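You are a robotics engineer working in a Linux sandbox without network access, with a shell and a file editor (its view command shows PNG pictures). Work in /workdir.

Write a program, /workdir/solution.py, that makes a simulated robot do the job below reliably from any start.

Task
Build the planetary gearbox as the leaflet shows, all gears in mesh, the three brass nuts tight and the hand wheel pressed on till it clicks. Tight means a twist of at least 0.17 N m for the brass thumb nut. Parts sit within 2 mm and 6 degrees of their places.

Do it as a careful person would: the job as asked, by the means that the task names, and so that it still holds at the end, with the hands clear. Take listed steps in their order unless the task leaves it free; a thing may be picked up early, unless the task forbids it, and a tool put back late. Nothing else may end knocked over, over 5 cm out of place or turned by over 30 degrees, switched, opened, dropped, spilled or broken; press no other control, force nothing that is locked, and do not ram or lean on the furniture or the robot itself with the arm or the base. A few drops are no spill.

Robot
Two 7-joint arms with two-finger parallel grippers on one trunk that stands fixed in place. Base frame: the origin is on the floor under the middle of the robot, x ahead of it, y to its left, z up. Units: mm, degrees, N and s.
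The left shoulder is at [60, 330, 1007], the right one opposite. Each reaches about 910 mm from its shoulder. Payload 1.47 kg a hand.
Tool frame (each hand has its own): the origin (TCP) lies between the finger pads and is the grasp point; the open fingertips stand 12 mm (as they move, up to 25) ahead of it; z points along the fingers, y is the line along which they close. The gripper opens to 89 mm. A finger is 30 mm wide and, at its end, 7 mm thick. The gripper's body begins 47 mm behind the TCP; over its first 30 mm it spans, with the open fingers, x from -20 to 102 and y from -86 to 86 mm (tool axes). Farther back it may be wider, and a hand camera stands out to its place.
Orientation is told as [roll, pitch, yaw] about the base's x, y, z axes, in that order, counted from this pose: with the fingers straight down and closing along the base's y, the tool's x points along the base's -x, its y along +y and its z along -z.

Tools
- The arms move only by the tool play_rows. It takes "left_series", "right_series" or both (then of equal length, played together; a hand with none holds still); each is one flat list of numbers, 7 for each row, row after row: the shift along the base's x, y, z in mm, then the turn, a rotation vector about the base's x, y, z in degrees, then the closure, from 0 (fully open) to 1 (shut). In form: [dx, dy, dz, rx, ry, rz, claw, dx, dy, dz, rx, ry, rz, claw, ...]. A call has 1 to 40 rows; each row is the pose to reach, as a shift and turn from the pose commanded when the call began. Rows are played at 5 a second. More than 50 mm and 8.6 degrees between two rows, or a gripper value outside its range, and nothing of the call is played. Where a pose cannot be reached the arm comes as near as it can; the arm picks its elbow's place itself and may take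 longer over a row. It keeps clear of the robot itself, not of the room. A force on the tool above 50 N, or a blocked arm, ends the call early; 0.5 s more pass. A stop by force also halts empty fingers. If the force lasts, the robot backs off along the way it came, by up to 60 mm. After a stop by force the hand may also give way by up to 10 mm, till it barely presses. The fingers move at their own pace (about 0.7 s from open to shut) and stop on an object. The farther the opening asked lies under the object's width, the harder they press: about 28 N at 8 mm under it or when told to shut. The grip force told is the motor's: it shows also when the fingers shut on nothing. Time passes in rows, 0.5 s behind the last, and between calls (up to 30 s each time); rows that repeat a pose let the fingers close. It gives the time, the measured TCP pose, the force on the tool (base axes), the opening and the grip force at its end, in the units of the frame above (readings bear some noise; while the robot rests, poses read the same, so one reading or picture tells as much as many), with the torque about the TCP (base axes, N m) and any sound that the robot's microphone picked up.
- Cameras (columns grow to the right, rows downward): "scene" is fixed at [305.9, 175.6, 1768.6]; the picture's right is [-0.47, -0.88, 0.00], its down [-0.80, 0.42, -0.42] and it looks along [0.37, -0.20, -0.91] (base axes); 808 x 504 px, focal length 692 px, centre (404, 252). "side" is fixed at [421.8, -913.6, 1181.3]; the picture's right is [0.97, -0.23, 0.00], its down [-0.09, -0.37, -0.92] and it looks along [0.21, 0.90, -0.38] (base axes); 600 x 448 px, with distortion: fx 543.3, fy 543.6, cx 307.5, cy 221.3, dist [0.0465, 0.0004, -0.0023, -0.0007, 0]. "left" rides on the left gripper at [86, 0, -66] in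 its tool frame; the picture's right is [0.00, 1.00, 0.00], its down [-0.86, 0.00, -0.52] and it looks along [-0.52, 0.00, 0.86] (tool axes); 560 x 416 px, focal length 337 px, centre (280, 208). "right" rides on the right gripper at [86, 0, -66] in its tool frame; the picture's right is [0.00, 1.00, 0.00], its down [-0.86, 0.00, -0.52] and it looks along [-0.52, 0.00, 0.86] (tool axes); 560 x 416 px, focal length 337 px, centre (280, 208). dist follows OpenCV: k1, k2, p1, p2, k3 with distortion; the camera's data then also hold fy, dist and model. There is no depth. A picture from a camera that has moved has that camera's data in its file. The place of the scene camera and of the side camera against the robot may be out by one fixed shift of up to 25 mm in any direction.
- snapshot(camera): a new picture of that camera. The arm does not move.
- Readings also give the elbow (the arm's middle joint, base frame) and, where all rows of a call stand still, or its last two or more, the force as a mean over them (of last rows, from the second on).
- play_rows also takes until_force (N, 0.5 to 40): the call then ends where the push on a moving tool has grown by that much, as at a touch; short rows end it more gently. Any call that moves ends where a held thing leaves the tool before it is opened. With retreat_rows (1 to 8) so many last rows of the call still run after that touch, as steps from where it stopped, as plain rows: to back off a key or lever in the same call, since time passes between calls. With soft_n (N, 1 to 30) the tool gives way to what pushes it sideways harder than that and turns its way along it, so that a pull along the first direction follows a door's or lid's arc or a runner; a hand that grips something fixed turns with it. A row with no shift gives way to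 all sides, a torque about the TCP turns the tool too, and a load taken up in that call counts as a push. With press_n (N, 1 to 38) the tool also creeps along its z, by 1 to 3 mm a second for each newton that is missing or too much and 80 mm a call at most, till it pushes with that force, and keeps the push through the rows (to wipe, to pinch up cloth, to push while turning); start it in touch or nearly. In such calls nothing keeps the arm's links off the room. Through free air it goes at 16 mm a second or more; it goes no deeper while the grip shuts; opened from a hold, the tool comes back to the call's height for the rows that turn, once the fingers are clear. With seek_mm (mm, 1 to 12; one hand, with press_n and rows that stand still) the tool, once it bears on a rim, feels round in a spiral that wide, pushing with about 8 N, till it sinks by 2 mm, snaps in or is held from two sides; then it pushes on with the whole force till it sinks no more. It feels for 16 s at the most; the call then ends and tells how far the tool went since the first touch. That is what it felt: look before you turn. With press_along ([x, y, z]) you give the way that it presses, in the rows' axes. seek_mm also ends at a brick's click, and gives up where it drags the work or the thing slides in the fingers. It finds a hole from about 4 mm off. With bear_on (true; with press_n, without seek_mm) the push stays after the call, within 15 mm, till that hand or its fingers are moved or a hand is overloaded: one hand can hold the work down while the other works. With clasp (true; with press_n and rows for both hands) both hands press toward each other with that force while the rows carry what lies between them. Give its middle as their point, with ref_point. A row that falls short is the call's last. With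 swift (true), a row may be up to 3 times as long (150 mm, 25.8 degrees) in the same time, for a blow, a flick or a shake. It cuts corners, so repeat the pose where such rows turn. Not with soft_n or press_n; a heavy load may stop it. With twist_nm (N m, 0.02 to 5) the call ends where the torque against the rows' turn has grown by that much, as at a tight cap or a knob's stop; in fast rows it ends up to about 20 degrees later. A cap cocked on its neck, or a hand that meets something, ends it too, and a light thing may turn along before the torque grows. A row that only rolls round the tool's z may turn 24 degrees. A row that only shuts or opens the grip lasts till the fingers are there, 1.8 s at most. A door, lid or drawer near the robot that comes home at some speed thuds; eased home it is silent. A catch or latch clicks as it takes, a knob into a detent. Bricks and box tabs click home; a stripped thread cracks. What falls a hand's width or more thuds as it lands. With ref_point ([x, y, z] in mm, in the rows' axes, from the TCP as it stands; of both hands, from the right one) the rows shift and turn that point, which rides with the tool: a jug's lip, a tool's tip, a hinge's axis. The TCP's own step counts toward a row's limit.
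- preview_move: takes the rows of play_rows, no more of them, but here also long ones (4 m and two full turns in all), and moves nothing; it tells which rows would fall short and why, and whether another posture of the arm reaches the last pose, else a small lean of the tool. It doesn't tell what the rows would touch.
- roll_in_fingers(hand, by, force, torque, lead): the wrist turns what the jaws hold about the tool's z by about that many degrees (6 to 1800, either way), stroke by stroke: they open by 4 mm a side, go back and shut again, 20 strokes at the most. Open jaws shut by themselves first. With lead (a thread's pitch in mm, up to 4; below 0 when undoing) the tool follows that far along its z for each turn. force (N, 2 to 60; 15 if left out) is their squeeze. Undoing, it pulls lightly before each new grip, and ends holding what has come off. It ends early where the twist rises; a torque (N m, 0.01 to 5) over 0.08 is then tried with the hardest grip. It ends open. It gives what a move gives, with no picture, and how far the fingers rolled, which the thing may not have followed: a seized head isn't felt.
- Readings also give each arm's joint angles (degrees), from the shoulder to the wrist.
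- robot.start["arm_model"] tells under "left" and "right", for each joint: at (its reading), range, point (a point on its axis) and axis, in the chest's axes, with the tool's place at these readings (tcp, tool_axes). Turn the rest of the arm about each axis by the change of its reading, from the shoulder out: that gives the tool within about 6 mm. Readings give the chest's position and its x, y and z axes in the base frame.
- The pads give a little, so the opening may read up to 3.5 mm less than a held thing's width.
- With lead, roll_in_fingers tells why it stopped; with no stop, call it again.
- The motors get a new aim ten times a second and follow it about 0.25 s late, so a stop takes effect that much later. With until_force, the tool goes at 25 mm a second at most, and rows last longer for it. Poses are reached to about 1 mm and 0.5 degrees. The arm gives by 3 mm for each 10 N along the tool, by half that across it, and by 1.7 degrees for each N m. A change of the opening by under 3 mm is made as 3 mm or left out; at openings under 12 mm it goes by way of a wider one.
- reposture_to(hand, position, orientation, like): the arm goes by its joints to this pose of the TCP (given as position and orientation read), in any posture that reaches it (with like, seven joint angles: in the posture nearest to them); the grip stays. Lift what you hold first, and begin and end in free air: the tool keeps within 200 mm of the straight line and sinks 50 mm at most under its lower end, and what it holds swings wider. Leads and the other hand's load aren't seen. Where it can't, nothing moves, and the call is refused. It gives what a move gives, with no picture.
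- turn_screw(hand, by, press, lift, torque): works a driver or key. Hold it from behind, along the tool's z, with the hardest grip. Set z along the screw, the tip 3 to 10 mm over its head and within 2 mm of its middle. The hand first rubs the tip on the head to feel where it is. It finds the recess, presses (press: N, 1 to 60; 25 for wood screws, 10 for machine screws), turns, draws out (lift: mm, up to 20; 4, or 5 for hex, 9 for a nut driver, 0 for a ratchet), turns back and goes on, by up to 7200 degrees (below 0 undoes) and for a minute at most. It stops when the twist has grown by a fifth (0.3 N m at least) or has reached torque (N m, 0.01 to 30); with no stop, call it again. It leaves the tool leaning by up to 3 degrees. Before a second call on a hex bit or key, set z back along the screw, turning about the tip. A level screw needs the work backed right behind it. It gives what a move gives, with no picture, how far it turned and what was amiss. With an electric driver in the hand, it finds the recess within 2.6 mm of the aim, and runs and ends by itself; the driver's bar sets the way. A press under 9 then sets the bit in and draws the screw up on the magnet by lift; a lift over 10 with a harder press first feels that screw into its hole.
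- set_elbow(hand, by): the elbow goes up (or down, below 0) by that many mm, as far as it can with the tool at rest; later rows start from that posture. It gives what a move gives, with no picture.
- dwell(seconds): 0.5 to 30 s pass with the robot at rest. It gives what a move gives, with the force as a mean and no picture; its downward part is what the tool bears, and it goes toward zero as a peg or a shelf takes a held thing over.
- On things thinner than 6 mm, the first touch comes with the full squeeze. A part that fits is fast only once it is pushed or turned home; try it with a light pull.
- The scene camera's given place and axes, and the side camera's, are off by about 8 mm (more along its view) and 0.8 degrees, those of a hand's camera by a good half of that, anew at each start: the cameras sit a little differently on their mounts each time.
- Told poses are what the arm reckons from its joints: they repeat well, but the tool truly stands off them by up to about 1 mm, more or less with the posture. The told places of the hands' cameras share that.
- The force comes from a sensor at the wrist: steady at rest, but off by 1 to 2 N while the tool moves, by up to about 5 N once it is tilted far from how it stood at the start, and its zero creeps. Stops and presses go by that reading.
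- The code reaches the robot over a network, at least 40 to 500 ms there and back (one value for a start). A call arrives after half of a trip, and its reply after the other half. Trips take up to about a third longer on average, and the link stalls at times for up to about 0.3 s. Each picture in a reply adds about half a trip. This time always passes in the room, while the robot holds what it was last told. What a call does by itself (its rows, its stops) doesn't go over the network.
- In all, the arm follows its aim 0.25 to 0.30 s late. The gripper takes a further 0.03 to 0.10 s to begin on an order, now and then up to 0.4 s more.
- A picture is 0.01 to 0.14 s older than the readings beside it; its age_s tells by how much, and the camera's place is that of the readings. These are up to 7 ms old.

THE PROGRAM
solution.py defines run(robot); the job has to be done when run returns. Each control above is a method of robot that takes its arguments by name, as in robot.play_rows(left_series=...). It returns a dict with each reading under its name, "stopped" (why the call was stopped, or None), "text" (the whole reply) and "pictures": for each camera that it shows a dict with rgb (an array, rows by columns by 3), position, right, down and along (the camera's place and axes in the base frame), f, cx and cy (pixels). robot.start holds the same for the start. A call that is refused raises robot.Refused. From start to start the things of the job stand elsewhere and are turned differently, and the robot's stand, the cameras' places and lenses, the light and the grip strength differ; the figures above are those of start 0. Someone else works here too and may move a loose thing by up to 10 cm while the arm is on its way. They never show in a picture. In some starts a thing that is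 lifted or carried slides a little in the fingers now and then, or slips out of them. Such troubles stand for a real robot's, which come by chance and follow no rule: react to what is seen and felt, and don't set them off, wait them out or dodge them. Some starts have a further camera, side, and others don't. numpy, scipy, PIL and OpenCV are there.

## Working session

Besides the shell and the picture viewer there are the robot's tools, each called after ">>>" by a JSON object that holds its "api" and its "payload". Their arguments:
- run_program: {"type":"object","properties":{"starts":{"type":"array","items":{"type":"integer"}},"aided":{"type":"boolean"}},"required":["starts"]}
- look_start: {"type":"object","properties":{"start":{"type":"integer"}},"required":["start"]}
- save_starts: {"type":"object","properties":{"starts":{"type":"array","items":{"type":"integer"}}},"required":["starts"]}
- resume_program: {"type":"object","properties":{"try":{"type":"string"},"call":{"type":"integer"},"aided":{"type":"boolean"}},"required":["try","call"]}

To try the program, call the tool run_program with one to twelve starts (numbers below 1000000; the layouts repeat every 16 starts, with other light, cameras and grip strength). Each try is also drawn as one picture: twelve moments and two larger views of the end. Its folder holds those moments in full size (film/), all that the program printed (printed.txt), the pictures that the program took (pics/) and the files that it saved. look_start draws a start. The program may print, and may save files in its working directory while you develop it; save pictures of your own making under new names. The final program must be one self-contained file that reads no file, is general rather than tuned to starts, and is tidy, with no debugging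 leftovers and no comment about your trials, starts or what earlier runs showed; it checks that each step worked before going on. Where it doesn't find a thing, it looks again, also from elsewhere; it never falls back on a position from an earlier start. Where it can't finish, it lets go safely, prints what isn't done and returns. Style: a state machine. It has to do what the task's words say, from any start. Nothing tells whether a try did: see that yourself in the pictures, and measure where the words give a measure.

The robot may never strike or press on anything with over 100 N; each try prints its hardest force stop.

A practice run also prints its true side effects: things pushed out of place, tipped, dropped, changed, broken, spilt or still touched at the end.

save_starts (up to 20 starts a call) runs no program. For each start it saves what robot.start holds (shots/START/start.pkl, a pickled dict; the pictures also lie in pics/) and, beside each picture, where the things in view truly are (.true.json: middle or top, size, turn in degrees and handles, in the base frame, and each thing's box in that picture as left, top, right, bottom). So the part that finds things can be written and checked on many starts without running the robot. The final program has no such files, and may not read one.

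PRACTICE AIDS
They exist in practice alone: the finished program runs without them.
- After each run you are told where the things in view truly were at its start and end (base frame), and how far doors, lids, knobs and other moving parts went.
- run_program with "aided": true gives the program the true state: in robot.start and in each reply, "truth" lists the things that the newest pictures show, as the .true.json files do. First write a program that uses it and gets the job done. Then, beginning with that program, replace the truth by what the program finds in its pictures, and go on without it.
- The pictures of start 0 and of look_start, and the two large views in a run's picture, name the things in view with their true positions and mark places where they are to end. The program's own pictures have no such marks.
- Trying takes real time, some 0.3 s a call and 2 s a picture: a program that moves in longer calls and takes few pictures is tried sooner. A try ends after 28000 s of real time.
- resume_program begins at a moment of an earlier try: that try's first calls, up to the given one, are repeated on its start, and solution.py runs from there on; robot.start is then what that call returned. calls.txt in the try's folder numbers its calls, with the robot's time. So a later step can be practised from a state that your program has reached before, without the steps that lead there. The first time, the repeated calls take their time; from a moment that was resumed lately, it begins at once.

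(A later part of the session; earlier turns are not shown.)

```bash
cd /workdir/dev/src; cat 70_setup* 75_gearbox*
```

```text
# ---------------------------------------------------------------- getting about and looking

FINGERS_SHUT = 24.8
SHARP_SUPPORT = 0.78


class Worker:
    """Both arms at the bench: moving about safely and looking at things."""

    def __init__(self, robot):
        self.robot = robot
        self.arms = [Arm(robot, "left"), Arm(robot, "right")]
        self.bench = None
        self.misses = self.troubles = 0

    def travel(self, arm, goal, opening=None, load=None, without=None):
        """Take the hand to a pose over everything in the way, with the other arm parked."""
        for other in self.arms:
            if other is not arm and norm(other.aim[:3, 3] - other.rest_pose()[:3, 3]) > 30:
                self.park(other)
        if load is None:
            arm.raise_elbow()
        gap = arm.gap if opening is None else max(opening, arm.gap)
        if not arm.follow(self.bench.route(arm, goal, gap, load, without), opening):
            raise Trouble(f"the {arm.side} arm did not get through")

    def park(self, arm):
        arm.raise_elbow()
        if not arm.follow(self.bench.route(arm, arm.rest_pose(), arm.gap)):
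            raise Trouble(f"the {arm.side} arm did not get back")
        if abs(arm.reading("joint angles")[2]) > 15:
            arm.reposture()

    def look(self, arm):
        view = arm.look()
        read(self.bench, view)
        return view

    def look_from(self, arm, pose, opening=WIDEST):
        self.travel(arm, pose, opening)
        return self.look(arm)

    def overhead(self, arm, target, distance, lean=31):
        """A pose with the camera more or less straight above a target."""
        return arm.within_reach(arm.viewpoint(target, distance, arm.azimuth(target), arm.lean(target, lean)))

    def wide_views(self):
        """Views of the whole bench: from the scene camera first, then from the raised hands."""
        for _ in range(2):
            yield View(self.robot.snapshot(camera="scene")["pictures"]["scene"])
        for arm in self.arms:
            ahead = arm.shoulder * (1, 0, 1) + (540, 0, 200)
            if arm.move(arm.within_reach(frame(ahead, tool_axes(0, (0, -38, 0)))), 0):
                yield arm.look()
            arm.reposture()

    def find_bench(self):
        for view in self.wide_views():
            board = find_board(view)
            if board is not None:
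                bench = Bench(board)
                bench.leaflet = find_leaflet(view, board)
                read(bench, view)
                match = find_base(bench, view, board[:3, 3], 200)
                if match.likely:
                    bench.base = Thing(BASE, match.pose)
                    self.bench = bench
                    return
        raise Trouble("the board and the base are not to be seen")

    def calibrate_hand(self, arm):
        """Find the hand camera's true mount from views all round the base, and the board's height by touch."""
        bench = self.bench
        for distance in (330, 290, 370):
            arm.mount, arm.clarity = np.eye(4), 1.0
            views = [self.look_from(arm, self.overhead(arm, bench.base.pose[:3, 3], distance))]
            matches = [find_base(bench, views[0], bench.base.pose[:3, 3], 120, range(-40, 41, 20))]
            if not matches[0].likely:
                continue
            bench.follow_base(matches[0].pose)
            heading = heading_of(bench.base.pose)
            for pose in bench.viewpoints(arm, carry(bench.base.pose, UP * HOUSING_TOP), 215)[::2]:
                views.append(self.look_from(arm, pose))
                matches.append(find_base(bench, views[-1], bench.base.pose[:3, 3], 45, (-6, 6), [heading]))
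            views, sightings = zip(*[(view, match.pose) for view, match in zip(views, matches) if match.likely])
            pose, arm.mount = calibrate(views, sightings, bench.base.pose, level_known=False)
            shares = [support(BASE, pose, [view]) for view in views]
            if len(views) < 4 or min(shares) < max(0.38, 0.75 * np.median(shares)):
                continue
            bench.follow_base(pose)
            read(bench, views[0])
            level = self.touch_board(arm, views[0])
            pose, arm.mount = calibrate(views, [pose] * len(views), shifted(pose, UP * (level - bench.level)), True)
            bench.follow_base(pose)
            arm.clarity = np.clip(np.median(shares) / SHARP_SUPPORT, 0.65, 1)
            for view in views:
                view.clarity = arm.clarity
            return list(views)
        raise Trouble(f"the {arm.side} camera could not be set on the base")

    def touch_board(self, arm, view):
        """The height of the board, felt with shut fingers on a spot that the view shows to be bare."""
        bench = self.bench
        around = np.array([polar(r, angle) for r in (0, 10, 20, 30) for angle in range(0, 360, 20)])
        spots = carry(bench.board, np.array([(x, y, 0) for x in range(-115, 0, 10) for y in range(-250, 251, 10)]))
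        bare = (view.lookup(view.foreground, spots[:, None] + around) < -0.5).mean(1)
        tools = [frame(spot + UP * fingertip(0), tool_axes(arm.azimuth(spot)))
                 for spot in spots[np.lexsort((norm(spots - bench.base.middle, axis=1), -np.round(bare, 1)))]]
        tried = []
        for tool in tools:
            above = shifted(tool, UP * 16)
            if len(tried) > 2 or any(norm(tool[:3, 3] - place) < 30 for place in tried) or not arm.reaches(above, 20):
                continue
            if bench.clearance(above, 0, bench.cloud(tool[:3, 3], 200)) < 14:
                continue
            tried.append(tool[:3, 3])
            self.travel(arm, above, 0)
            arm.shift(-UP * 30, stride=1.2, until_force=4)
            arm.shift(-UP * 1.5)
            level, felt = arm.pose[2, 3] - FINGERS_SHUT, arm.force[2] > 1.5
            arm.shift(UP * 30)
            if felt and abs(level - bench.level) < 9:
                return level
        raise Trouble("the board could not be felt")

    def survey_views(self, arm, shift=0):
        """Views from above of the arm's half of the bench."""
        places = [(-192, 110, 310, 22), (-192, 330, 310, 22), (60, 330, 330, 31), (60, 110, 330, 31)]
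        targets = [(carry(self.bench.board, vec(x, arm.sign * (y + shift), 0)), *rest) for x, y, *rest in places]
        return [self.look_from(arm, self.overhead(arm, *target), 0) for target in targets]

    def set_up(self):
        """Set both hand cameras on the base, and take stock of the bench."""
        for arm in self.arms:
            arm.reposture()
        self.find_bench()
        bench, views, wide = self.bench, [], []
        for arm in self.arms:
            views += self.calibrate_hand(arm)
            wide += self.survey_views(arm)
        views += wide
        bench.board = fit(BOARD, bench.board, views, vec(10, 10, 0.01, 0.01, 0.01, 2), (10, 7, 5, 3, 2))
        for view in wide:
            read(bench, view)
        bench.table = table_around(bench, wide)
        for view in views:
            read(bench, view)
        update(bench, views)

    def nearest_arm(self, place):
        return min(self.arms, key=lambda arm: norm(place - arm.shoulder))

    def close_views(self, arm, place, distance=165, without=None):
        """Two views of a place, from sides that differ and with little in the way; from others after a mishap."""
        points = place + np.array([polar(12, angle) for angle in range(0, 360, 45)])
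        rated = []
        for pose in self.bench.viewpoints(arm, place, distance):
            eye = (pose @ arm.camera)[:3, 3]
            hidden = sum(shape.hides(carry(inverse(other), points), carry(inverse(other), eye)).mean()
                         for shape, other in self.bench.blockers(place, without))
            swivel = abs(wrap(bearing_of(pose[:3, 0]) - arm.azimuth(place)))
            rated.append((3 * hidden + norm(eye - place) / 100 + swivel / 400, eye - place, pose))
        pairs = [(a[0] + b[0] + max(0, 36 - angle_between(a[1], b[1])) / 12, a[2], b[2])
                 for a, b in itertools.combinations(rated, 2)]
        if not pairs:
            raise Trouble("there is no room for a close look")
        pair = sorted(pairs, key=lambda pair: pair[0])[min((self.misses + self.troubles) % 6, len(pairs) - 1)]
        poses = sorted(pair[1:], key=lambda pose: angle_between(pose[:3, 0], arm.aim[:3, 0]))
        return [self.look_from(arm, pose) for pose in poses]

    def inspect(self, thing):
        """Look closely where a part was last seen. Gives the part as it lies there now, if it does."""
        bench, place = self.bench, thing.middle
        views = self.close_views(self.nearest_arm(place), place, 155 + thing.shape.radius, thing)
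        update(bench, views, place, 55 + thing.shape.radius)
        found = min(bench.loose(thing.shape), key=lambda other: norm(other.middle - place), default=None)
        if found is None or norm(found.middle - place) > 25:
            return None
        if not examine(bench, found, views):
            bench.things.remove(found)
            return None
        return found

    def look_around(self, place):
        """Look over the surroundings of a place from higher up."""
        update(self.bench, self.close_views(self.nearest_arm(place), place, 310), place, 150)


def find_base(bench, view, near, reach, heights=(0,), headings=range(0, 90, 10)):
    """The best match of the base in one view, standing at one of the heights above the board as known."""
    matches = []
    for level in bench.level + np.array(heights):
        middle = view.on_level(view.project(near * FLAT + UP * (bench.level + 20)), level + 20) + UP * 22
        pose = likely_poses(BASE, middle, reach, [view], [join(heading) for heading in headings],
                            lambda middles, _: [(level, slice(None))])[0]
        slack = vec(30, 30, 15 if len(heights) > 1 else 0.1, 0.1, 0.1, 30)
        matches += [Match(BASE, pose @ spin(quarter), [view], (), slack, (9, 7, 5, 4, 3, 2))
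                    for quarter in range(0, 360, 90)]
    return max(matches, key=lambda match: match.support)
# ---------------------------------------------------------------- the gearbox, step by step


class Step:
    """One part of the leaflet. Heights are those of its foot over the base's foot.

    It sits at its height and first meets something at its entry. The fingers let go of it short of its seat
    where they would touch first, and push it home with the opening given. The hand comes with a swivel
    where it has to turn the part.
    """

    def __init__(self, shape, height, entry, short=0.0, push_with=0.0, swivel=0.0):
        self.shape = shape
        self.height = height
        self.entry = entry
        self.short = short
        self.push_with = push_with
        self.swivel = swivel


STEPS = [
    Step(LARGE_BEARING, 29.0, 36.4, short=5.5),
    Step(OUTPUT_CARRIER, 18.7, 37.0, short=1.8),
    *[Step(PLANET, 42.9, 52.7)] * 3,
    Step(RING, 36.4, 85.0, push_with=64),
    Step(MIDDLE_CARRIER, 42.9, 53.9, short=2.0),
    *[Step(PLANET, 60.0, 70.9)] * 3,
    Step(RING, 54.4, 85.0, push_with=64),
    Step(SUN, 60.0, 71.0),
    Step(COVER, 72.4, 109.3, push_with=20),
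    Step(SMALL_BEARING, 81.4, 109.3, short=5.0, push_with=12),
    *[Step(NUT, 83.5, 85.0, swivel=115)] * 3,
    Step(SPACER, 88.7, 109.3, push_with=12),
    Step(WHEEL, 101.0, 109.3),
]
CARRIERS = (OUTPUT_CARRIER, MIDDLE_CARRIER)
NUT_TRAVEL = 5.2


def top_stage(bench):
    """The carrier that was put in last, and the planets on it."""
    first = max(k for k, part in enumerate(bench.built) if part.shape in CARRIERS)
    return bench.built[first], [part for part in bench.built[first:] if part.shape is PLANET]


def floating(bench):
    """The built parts that have play and matter to the next step."""
    if bench.fitted(SMALL_BEARING) or not bench.fitted(OUTPUT_CARRIER):
        return []
    if bench.fitted(SUN):
        return bench.fitted(SUN)
    carrier, planets = top_stage(bench)
    return planets if len(planets) == 3 else [carrier] + planets


def seats_for(bench, step):
    """All the poses on the base in which a step's part is in its place.

    The carriers' pins are set in line with the studs; then all planets mesh with a gap toward the axis.
    """
    shape, places, taken = step.shape, [0 * UP], []
    if shape is PLANET:
        places, taken = thirds(PIN_CIRCLE), top_stage(bench)[1]
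    elif shape is NUT:
        places, taken = thirds(STUD_CIRCLE), bench.fitted(NUT)
    return [seat for place in places if all(norm((part.pose[:3, 3] - place)[:2]) > 15 for part in taken)
            for seat in turned_seats(shape, place + UP * step.height)]


def arms_for(bench, arms, step):
    """The arms that reach one of a step's seats from straight above."""
    tools = [frame(carry(bench.base.pose, seat[:3, 3] * FLAT + UP * (step.entry + 55)), HANGING)
             for seat in seats_for(bench, step)]
    return [arm for arm in arms if max(map(arm.spare_reach, tools)) > 12]


def turned_seats(shape, place):
    first = TOOTH_PITCH / 2 if shape is PLANET else 0
    return [frame(place, join(heading)) for heading in np.arange(first, 360, shape.period or 15)]


def mouth_of(bench, step, seat):
    """The seat, shifted and turned to meet the parts below it as they stand now."""
    shape, place, twist = step.shape, seat[:3, 3], 0.0
    if shape is PLANET:
        pins = carry(top_stage(bench)[0].pose, np.array(thirds(PIN_CIRCLE)))
        place = min(pins, key=lambda pin: norm(pin - seat[:3, 3]))
    elif shape in (MIDDLE_CARRIER, SUN):
        planets = top_stage(bench)[1]
        place = np.mean([planet.pose[:3, 3] for planet in planets], 0)
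        phases = [2 * bearing_of(planet.pose[:3, 3] - place) - heading_of(planet.pose) + TOOTH_PITCH / 2
                  for planet in planets]
        twist = wrap(phases[0] + np.mean(wrap(np.array(phases) - phases[0], TOOTH_PITCH)), TOOTH_PITCH)
    elif shape in (SMALL_BEARING, SPACER, WHEEL):
        place = (bench.fitted(SMALL_BEARING) or bench.fitted(SUN))[0].pose[:3, 3]
    return shifted(seat, (place - seat[:3, 3]) * FLAT) @ spin(twist)


def clash_with_ring(planet):
    """How far a planet's teeth stand from the middle of the gaps of a ring on the studs."""
    place = planet.pose[:3, 3] * FLAT
    phase = wrap(heading_of(planet.pose) + 2 * bearing_of(place) - TOOTH_PITCH / 2, TOOTH_PITCH)
    return abs(np.radians(phase)) * PIN_CIRCLE / 2 + 0.55 * max(norm(place) - PIN_CIRCLE, -1)


def off_station(planet):
    """How far a planet is shifted round the axis, and its teeth turned, from its seat."""
    aside = wrap(bearing_of(planet.pose[:3, 3]), 120)
    phase = wrap(heading_of(planet.pose) - TOOTH_PITCH / 2, TOOTH_PITCH)
    return np.radians(abs(aside) + abs(phase) / 2) * PIN_CIRCLE


def gearbox_shape(bench):
    """The base with all that is built on it, as one shape."""
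    shape = Shape("gearbox", 2 * (bench.top - bench.level))
    for part in [Thing(BASE, np.eye(4))] + bench.built:
        shape.join(part.shape, part.pose)
    return shape


def gaps_to(bench, place):
    """How far each loose thing would be from the base at a place."""
    middles = carry(inverse(place), np.reshape([thing.middle for thing in bench.things], (-1, 3)))
    return norm(np.maximum(abs(middles[:, :2]) - 60, 0), axis=1) - [thing.shape.radius for thing in bench.things]


def things_in_way(bench, place, gap=15):
    """The things too near to a place for the base, or to its way there."""
    start = bench.base.pose
    passing = np.min([gaps_to(bench, shifted(start, (place - start)[:3, 3] * k / 5)) for k in range(1, 5)], 0)
    blocking = (gaps_to(bench, place) < gap) | (passing < np.minimum(gap - 12, gaps_to(bench, start) - 3))
    return list(itertools.compress(bench.things, blocking))


def work_places(bench, arms):
    """Places for the base at which a hand reaches all studs from straight above, the best first.

    Each comes with the things that lie in its way.
    """
    heading = heading_of(bench.base.pose)
    axes, rated = join(heading - wrap(heading - heading_of(bench.board), 90)), []
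    depth, width = BOARD_HALF - 64
    for x, y in itertools.product(np.arange(-depth, 0, 6), np.arange(-width, width + 1, 6)):
        pose = frame(carry(bench.board, vec(x, y, 0)), axes)
        spare = [[arm.spare_reach(frame(carry(pose, stud + UP * 120), HANGING)) for stud in thirds(STUD_CIRCLE)]
                 for arm in arms]
        if np.max(spare, 0).min() < 25:
            continue
        crowd = things_in_way(bench, pose, 22)
        cost = sum(25 if thing.shape in GRIPS else 500 for thing in crowd)
        cost += np.clip(40 - gaps_to(bench, pose), 0, 18).sum() / 3
        rated.append((cost - min(np.max(spare, 0).min(), 45) - min(np.min(spare), 20), pose, crowd))
    return [item[1:] for item in sorted(rated, key=lambda item: item[0])]
```

```bash
cd /workdir/dev/src; cat 80_skills*
```

```text
# ---------------------------------------------------------------- handling the parts

HOVER = 5.0
STANDING = vec(3, 3, 0.15, 0.2, 0.2, 5)
LEANING = vec(3, 3, 0.4, 3, 3, 5)
IN_HAND = vec(0.2, 0.2, 3, 0.2, 0.2, 3)
SWUNG = vec(0.5, 0.5, 3, 4, 4, 3)
LEAST_SWING = 1.3
PROBES = np.array([(0, 0), (0.9, 0), (-0.9, 0), (0, 0.8), (0, -0.8), (1.8, 0), (-1.8, 0), (0, 0)])
THREAD_PITCH = 1.0
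TIGHTENING_TORQUE = 0.26
FULL_RUN = 1300.0
HARDEST_PUSH = 45.0


class Load:
    """A part in a hand, with its pose in the tool frame."""

    def __init__(self, arm, shape, held):
        self.arm = arm
        self.shape = shape
        self.held = self.gripped = held
        self.origin = arm.pose

    @property
    def pose(self):
        return self.arm.pose @ self.held

    @property
    def box(self):
        points = carry(self.held, self.shape.skin)
        return np.array([points.min(0), points.max(0)])

    @property
    def is_there(self):
        return abs(self.arm.gap - GRIPS[self.shape].width) < 3.5

    def sight_at_rest(self, view):
        """Measure the part's pose in the hand while it still lies on the bench, where its height is known."""
        shape, pose = self.shape, view.tool @ self.held
        slack = STANDING if lean_of(shape, pose) < 1 else LEANING
        poses = [fit(shape, pose, [view], slack)]
        if shape in TOP_HEAVY and lean_of(shape, pose) < 3:
            poses.append(fit(shape, shape.reversed(pose), [view], slack))
        pose = max(poses, key=lambda pose: support(shape, pose, [view]))
        self.held = self.gripped = inverse(view.tool) @ pose
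        if pose is not poses[0]:
            raise Trouble(f"the {shape.name} lies the other way up")

    def sight(self, view):
        """Measure how the part has slid since. One view tells depth poorly, so that is put down to its height."""
        shape, start, rated = self.shape, view.tool @ self.gripped, []
        twists = (0, -5, 5, -10, 10) if shape.period else (0,)
        for twist, rise, pitch in itertools.product(twists, (0, -3, 3, -6, 6), (0, -8, 8, -16, 16)):
            slide = np.r_[UP * rise, view.tool[:3, 1] * pitch]
            pose = nudged(start @ spin(twist), shape.middle(start), np.eye(3), slide)
            pose = fit(shape, pose, [view], SWUNG if pitch else IN_HAND)
            oddness = 0.03 * bool(twist) + 0.05 * bool(rise) + 0.08 * bool(pitch)
            if not pitch or shape.size * norm(pose[:3, 2] - start[:3, 2]) > LEAST_SWING:
                rated.append((support(shape, pose, [view]) - oddness, pose))
        share, pose = max(rated, key=lambda item: item[0])
        if share < 0.3:
            raise Trouble(f"the {shape.name} does not show in the hand as it should")
        self.held = inverse(view.tool) @ pose
        if pose is not rated[0][1]:
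            self.gripped = self.held
        if norm(shape.middle(pose) - shape.middle(start)) > 8 or angle_between(pose[:3, 2], start[:3, 2]) > 12:
            raise Trouble(f"the {shape.name} has slid too far in the fingers")


class Fitter(Worker):
    """Takes parts, sets them down, and fits them to the gearbox."""

    def __init__(self, robot):
        super().__init__(robot)
        self.load = None
        self.last_looks = []

    def take(self, plan):
        """Grip a thing as planned, after a last look that it still lies there, and lift it."""
        bench, arm, thing = self.bench, plan.arm, plan.thing
        shape, grip, held = thing.shape, GRIPS[thing.shape], inverse(plan.tool) @ thing.pose
        self.travel(arm, backed_off(plan.tool, APPROACH), grip.opening)
        match = Match(shape, thing.pose, [self.look(arm)], bench.blockers(thing.middle, thing),
                      vec(3, 3, 0.001, 0.001, 0.001, 4), (6, 4, 3, 2, 2))
        if match.support < 0.4:
            raise Trouble(f"the {shape.name} is no longer where it was")
        tool = match.pose @ inverse(held)
        if not arm.move(tool, stride=4, until_force=8):
            raise Trouble(f"the hand met something on its way to the {shape.name}")
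        self.grip(arm, shape, inverse(arm.pose) @ match.pose)
        if thing is not bench.base:
            bench.things.remove(thing)
        if shape is OUTPUT_CARRIER and not bench.loose(STAND):
            bench.add(STAND, level_pose(match.pose))
        self.load.sight_at_rest(arm.look())
        arm.shift(UP * (28 if shape is OUTPUT_CARRIER else 14), stride=4)
        self.check_load()

    def grip(self, arm, shape, held):
        arm.set_fingers(GRIPS[shape].width - 10)
        self.load = Load(arm, shape, shifted(held, vec(0, -shape.middle(held)[1], 0)))
        self.check_load()

    def check_load(self):
        if not self.load.is_there:
            raise Trouble(f"the {self.load.shape.name} is not in the hand")

    def bring(self, goal):
        load = self.load
        self.travel(load.arm, goal, load=load.box, without=self.bench.base if load.shape is BASE else None)
        self.check_load()

    def let_go(self):
        """Open the fingers and draw them off the part."""
        arm, shape = self.load.arm, self.load.shape
        arm.set_fingers(GRIPS[shape].opening)
        self.load = None
        arm.move(backed_off(arm.aim, APPROACH), stride=8)

    def set_down(self, rest):
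        """Lower the load until it rests on the bench, let go, and note where it lies."""
        bench, arm, shape = self.bench, self.load.arm, self.load.shape
        self.bring(shifted(rest, UP * 12))
        arm.move(shifted(rest, -UP * 3), stride=1.5, until_force=3)
        pose = self.load.pose
        if tilt_of(pose) < GRIPS[shape].topples + 6:
            pose = frame(shape.middle(pose), join(heading_of(pose)))
            pose[2, 3] = bench.floor(pose[:3, 3])
        if shape is BASE:
            bench.base.pose = pose
        else:
            bench.add(shape, pose)
        self.let_go()

    def free_hands(self):
        """Set down what is held, and take the hands up."""
        load = self.load
        if load and load.is_there:
            load.arm.shift(UP * 10, stride=2)
            thing, rest = Thing(load.shape, load.pose), None
            if load.shape is not BASE:
                tilts, spots = range(0, GRIPS[load.shape].topples + 1, 5), spots_for(self.bench, load.arm, thing)
                rest = best_rest(self.bench, load.arm, load.shape, tilts, spots, load.held)
            self.set_down(rest[1]["rest"] if rest else load.origin)
        elif load and load.shape is BASE:
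            self.bench.base.pose = level_pose(shifted(load.pose, UP * (self.bench.level - load.pose[2, 3])))
        self.load = None
        for arm in self.arms:
            arm.aim = arm.pose
            arm.move(arm.within_reach(shifted(arm.aim, UP * max(0, self.bench.level + 110 - arm.aim[2, 3]))), stride=10)

    def sight_gearbox(self, views, others=()):
        """Correct the base's pose by views of all that is built. Only several views can correct its height."""
        bench, shape = self.bench, gearbox_shape(self.bench)
        start = shifted(bench.base.pose, UP * (bench.level - bench.base.pose[2, 3]))
        slack, best = vec(4, 4, 2 if len(views) > 1 else 0.3, 0.001, 0.001, 3), (0, start)
        for shift in [0 * UP] + [polar(r, angle) for r in (4, 8, 13) for angle in range(0, 360, 240 // r)]:
            pose = fit(shape, shifted(start, shift), views, slack, others=others)
            best = max(best, (support(shape, pose, views, others), pose), key=lambda item: item[0])
            if best[0] > 0.52:
                break
        if best[0] < 0.36:
            raise Trouble("the gearbox does not show as it should")
        bench.base.pose = level_pose(best[1])

    def locate_base(self):
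        """See from high up whether the base still stands where it did, and find it if not."""
        bench, place = self.bench, self.bench.base.pose[:3, 3]
        arm = self.nearest_arm(place)
        view = self.look_from(arm, self.overhead(arm, place, 330))
        pose = fit(BASE, bench.base.pose, [view], vec(4, 4, 0.3, 0.001, 0.001, 3))
        if support(gearbox_shape(bench), pose, [view]) < 0.5:
            match = find_base(bench, view, place, 130)
            if match.likely:
                bench.base.pose = level_pose(match.pose)
        self.sight_gearbox([view])

    def trim_arm(self, arm):
        """Make the heights that an arm tells at the gearbox agree with those of the bench."""
        bench = self.bench
        views = self.close_views(arm, carry(bench.base.pose, UP * HOUSING_TOP), 180)
        self.sight_gearbox(views)
        shift = UP * (bench.level - bench.base.pose[2, 3])
        arm.correct(shift)
        bench.base.pose = shifted(bench.base.pose, shift)
        self.last_looks = [(arm, view) for view in views]

    def find_on_gearbox(self, shape):
        """The match of a part that has fallen on the gearbox, from what has changed there since the last looks."""
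        bench, views = self.bench, []
        for arm, before in self.last_looks:
            views.append(self.look_from(arm, before.tool))
            views[-1].foreground = changes(views[-1], before, bench.top)
        middle = bench.base.pose[:3, 3] * FLAT + UP * bench.top
        matches = [polish(bench, search(bench, shape, middle, 75, views, attitudes(shape)), views)
                   for attitudes in (flat_attitudes, leaning_attitudes)]
        return max((match for match in matches if match.likely), key=lambda match: match.merit, default=None)

    def line_up(self, mouth, over):
        """Bring the load just over a pose on the base, by what the hand's camera sees of both."""
        load, arm, bench = self.load, self.load.arm, self.bench
        for attempt in range(3):
            view = arm.look()
            load.sight(view)
            self.sight_gearbox([view], [(load.shape, load.pose)])
            miss = inverse(bench.base.pose @ mouth) @ load.pose
            if attempt and norm(miss[:2, 3]) < 0.2 + 0.25 * attempt and norm(rotvec_of(miss[:3, :3])) < 1.5:
                break
            arm.settle(self.tool_for(shifted(mouth, UP * over)))

    def tool_for(self, pose):
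        """The tool's pose that has the load in a pose on the base."""
        return self.bench.base.pose @ pose @ inverse(self.load.held)

    def lower(self, step, mouth, seat):
        """Lower the load gently into the mouth and on toward its seat. Gives by how much it stays above that."""
        arm = self.load.arm
        depth = step.entry - step.height
        lag = (arm.aim - arm.pose)[:3, 3] * FLAT
        entered = shifted(self.tool_for(mouth), lag + UP * max(depth - 4, step.short - 0.5))
        home = shifted(self.tool_for(seat), lag + UP * (step.short - 1))
        arm.follow(arm.path(arm.aim, entered, 0.8) + arm.path(entered, home, 1.0, 1.5),
                   until_force=8 if step.shape.radius > STUD_CIRCLE else 4)
        self.check_load()
        return self.load.pose[2, 3] - (self.bench.base.pose @ seat)[2, 3]

    def insert(self, step, seat):
        """Put the load on its seat and let go. Where it lands on a rim or a tooth, try again a little aside.

        Gives how far above its seat it was let go.
        """
        arm, depth = self.load.arm, step.entry - step.height
        mouth = mouth_of(self.bench, step, seat)
        self.bring(self.tool_for(shifted(mouth, UP * (depth + HOVER + 3))))
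        self.line_up(mouth, depth + HOVER)
        sideways = inverse(self.bench.base.pose)[:3, :3] @ arm.pose[:3, :2]
        twists = (0, 7, -7, 14, 0, 7, -7, 0) if step.shape in (MIDDLE_CARRIER, SUN) else (0,) * 8
        for attempt, (aside, twist) in enumerate(zip(PROBES, twists)):
            probe = shifted(mouth, sideways @ aside * FLAT) @ spin(twist)
            if attempt:
                arm.settle(self.tool_for(shifted(probe, UP * min(above + 4, depth + 3))))
            above = self.lower(step, probe, seat)
            if above < max(step.short + 1.5, min(depth - 3.5, 6)):
                self.let_go()
                return above
            if step.shape is RING and above < 20:
                break
            arm.shift(UP * 4, stride=2)
        arm.shift(UP * (depth + HOVER - above), stride=2)
        raise Trouble(f"the {step.shape.name} does not go in")

    def view_from_above(self, arm, others=()):
        """A close view straight down the gearbox's axis, which shows best where the parts with play stand."""
        bench = self.bench
        target = bench.base.pose[:3, 3] * FLAT + UP * bench.top
        cloud = bench.cloud(target, 200)
        poses = [self.overhead(arm, target, distance) for distance in range(165, 260, 15)]
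        clear = (pose for pose in poses if bench.clearance(pose, WIDEST, cloud) > 12)
        view = self.look_from(arm, next(clear, poses[-1]))
        self.sight_gearbox([view], others)
        return view

    def sight_floating(self, view):
        """Measure anew how the parts with play stand. A carrier may have swung round; its planets show how far."""
        bench, parts = self.bench, floating(self.bench)
        for part in reversed(parts):
            others = [(thing.shape, thing.pose) for thing, other in zip(bench.gearbox(), [None] + bench.built)
                      if other is not part]
            swings = (0, -5, 5, -10, 10, -15, 15, -21, 21) if part.shape is not SUN else (0,)
            if part.shape in CARRIERS and parts[1:]:
                swings = [wrap(bearing_of(planet.pose[:3, 3]) - heading_of(part.pose), 120) for planet in parts[1:]]
            twists = (0, -10, 10) if part.shape not in CARRIERS else (0,)
            poses = [fit(part.shape, bench.base.pose @ spin(swing) @ part.pose @ spin(twist), [view],
                         vec(1.5, 1.5, 0.001, 0.001, 0.001, 10), others=others)
                     for swing, twist in itertools.product(swings, twists)]
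            pose = max(poses, key=lambda pose: support(part.shape, pose, [view], others))
            part.pose = level_pose(inverse(bench.base.pose) @ pose)

    def seat_views(self, arm, shape, seat):
        """Look from the side and from above at a part just put in."""
        bench = self.bench
        part = Thing(shape, bench.base.pose @ seat)
        bench.things.append(part)
        try:
            sides = bench.viewpoints(arm, carry(part.pose, UP * shape.height), 175)
            if not sides:
                raise Trouble("there is no room for a close look")
            side = min(sides, key=lambda pose: (angle_between(pose[:3, 2], -UP)
                                                + 0.2 * angle_between(pose[:3, 0], arm.aim[:3, 0])))
            return [self.look_from(arm, side), self.view_from_above(arm, [(shape, part.pose)])]
        finally:
            bench.things.remove(part)

    def sight_seated(self, step, seat, views):
        """The best match of a part on or over its seat."""
        bench, part = self.bench, Thing(step.shape, seat)
        bench.built.append(part)
        self.sight_floating(views[-1])
        bench.built.pop()
        others = [(thing.shape, thing.pose) for thing in bench.gearbox()]
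        matches = [Match(step.shape, bench.base.pose @ shifted(pose, UP * rise), views, others,
                         vec(1, 1, 2, 3, 3, 10), (5, 4, 3, 2, 2))
                   for pose in (part.pose, seat) for rise in np.arange(0, step.entry - step.height + 2, 2.5)]
        return max(matches, key=lambda match: match.support)

    def hover_at(self, arm, tools, opening, over):
        """Bring the empty hand just over the easiest of some tool poses on the base. Gives that pose."""
        bench = self.bench
        cloud = bench.cloud(bench.base.middle, 200)
        rated = [(swivel_of(arm, bench.base.pose @ tool) / 50
                  - min(bench.clearance(shifted(bench.base.pose @ tool, UP * 4), opening, cloud), 3), tool)
                 for tool in tools if arm.reaches(shifted(bench.base.pose @ tool, UP * over))]
        if not rated:
            raise Trouble(f"the {arm.side} hand does not reach that far")
        tool = min(rated, key=lambda item: item[0])[1]
        self.travel(arm, shifted(bench.base.pose @ tool, UP * over), opening)
        self.sight_gearbox([arm.look()])
        arm.settle(shifted(bench.base.pose @ tool, UP * over))
        return bench.base.pose @ tool

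    def true_up(self, planet):
        """Pinch a planet where it should stand: the pads draw it round the axis and square its teeth."""
        grip, station = GRIPS[PLANET], bearing_of(planet.pose[:3, 3])
        station -= wrap(station, 120)
        seat = turned_seats(PLANET, polar(PIN_CIRCLE, station, planet.pose[2, 3]))[0]
        tools = [seat @ grip.tool(station - TOOTH_PITCH / 2 + angle, 0, 0, grip.depth - 1) for angle in (0, 180)]
        arm = self.nearest_arm(carry(self.bench.base.pose, seat[:3, 3]))
        tool = self.hover_at(arm, tools, grip.width + 18, 14)
        if arm.shift(UP * (tool - arm.pose)[2, 3], stride=2, until_force=4):
            arm.set_fingers(grip.width - 3)
            arm.set_fingers(grip.opening)
        arm.shift(UP * APPROACH, stride=8)
        self.sight_floating(self.view_from_above(arm))

    def push(self, step, seat, rise, force):
        """Push a part toward its seat with the fingertips. Gives by how much it stays above it."""
        top = GRIPS[step.shape].band[1] + fingertip(step.push_with)
        tools = [frame(carry(seat, UP * top), tool_axes(heading)) for heading in range(0, 360, 15)]
        arm = self.nearest_arm(carry(self.bench.base.pose, seat[:3, 3]))
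        tool = self.hover_at(arm, tools, step.push_with, rise + 8)
        arm.shift(-UP * (rise + 10 + force / 2), stride=1, until_force=force)
        above = arm.pose[2, 3] - tool[2, 3]
        arm.shift(UP * APPROACH, stride=8)
        return above

    def start_nut(self, seat):
        """Set the held nut on its stud and give it its first half turn."""
        arm = self.load.arm
        self.bring(self.tool_for(shifted(seat, UP * (HOVER + 5))))
        self.line_up(seat, HOVER + 2)
        arm.shift(-UP * (HOVER + 7), stride=0.6, until_force=3)
        self.check_load()
        axis = frame(self.load.pose[:3, 3])
        angle = wrap(bearing_of(arm.pose[:3, 0]) - arm.azimuth(axis[:3, 3])) + 110
        turns = [axis @ spin(-k) @ inverse(axis) @ arm.aim for k in np.arange(8, angle, 8)]
        arm.play(turns, press_n=4)
        arm.unload()
        self.let_go()

    def tighten(self, nut):
        """Run a nut down its stud and twist it tight. Gives the angle that it took."""
        grip, rolled = GRIPS[NUT], 0.0
        arm = self.nearest_arm(carry(self.bench.base.pose, nut.pose[:3, 3]))
        tools = [nut.pose @ grip.tool(angle, 0, 0, grip.depth) for angle in grip.angles]
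        tool = self.hover_at(arm, tools, grip.opening, 12)
        arm.shift(UP * (tool - arm.pose)[2, 3], stride=2, until_force=4)
        for _ in range(3):
            reply = arm.took(self.robot.roll_in_fingers(hand=arm.side, by=1800, torque=TIGHTENING_TORQUE,
                                                        lead=THREAD_PITCH))
            arm.opening, rolled = arm.gap, rolled + reply.get("fingers rolled", 0)
            if reply["stopped"]:
                break
        arm.set_fingers(max(arm.gap, grip.opening))
        arm.shift(UP * APPROACH, stride=8)
        if "torque asked" not in (reply["stopped"] or ""):
            raise Trouble("the nut has not come tight")
        return rolled

    def press_wheel(self, wheel):
        """Press the wheel down its shaft with shut fingers, harder and harder until it clicks."""
        arm = self.nearest_arm(self.bench.base.middle)
        tools = [frame(carry(wheel.pose, UP * (WHEEL.height + FINGERS_SHUT)), tool_axes(heading))
                 for heading in range(0, 360, 15)]
        self.hover_at(arm, tools, 0, 12)
        arm.shift(-UP * 22, stride=1, until_force=4)
        way = unit(-UP - 0.27 * unit((arm.pose[:3, 3] - arm.shoulder) * FLAT))
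        for force in (15, 27, 38, 38):
            home = self.clicked
            arm.play([arm.aim] * 8, press_n=force, press_along=way.tolist())
            if home:
                break
        for _ in range(8):
            if self.clicked or arm.force[2] > HARDEST_PUSH or arm.reply["stopped"]:
                break
            arm.play([shifted(arm.aim, way)] * 4)
        arm.shift(-way * 0.7 * arm.force[2], stride=4)
        arm.shift(UP * APPROACH, stride=8)
        if not self.clicked:
            raise Trouble("the hand wheel has not clicked")

    @property
    def clicked(self):
        return any(sound in arm.sounds for arm in self.arms for sound in ("snap", "click"))
```

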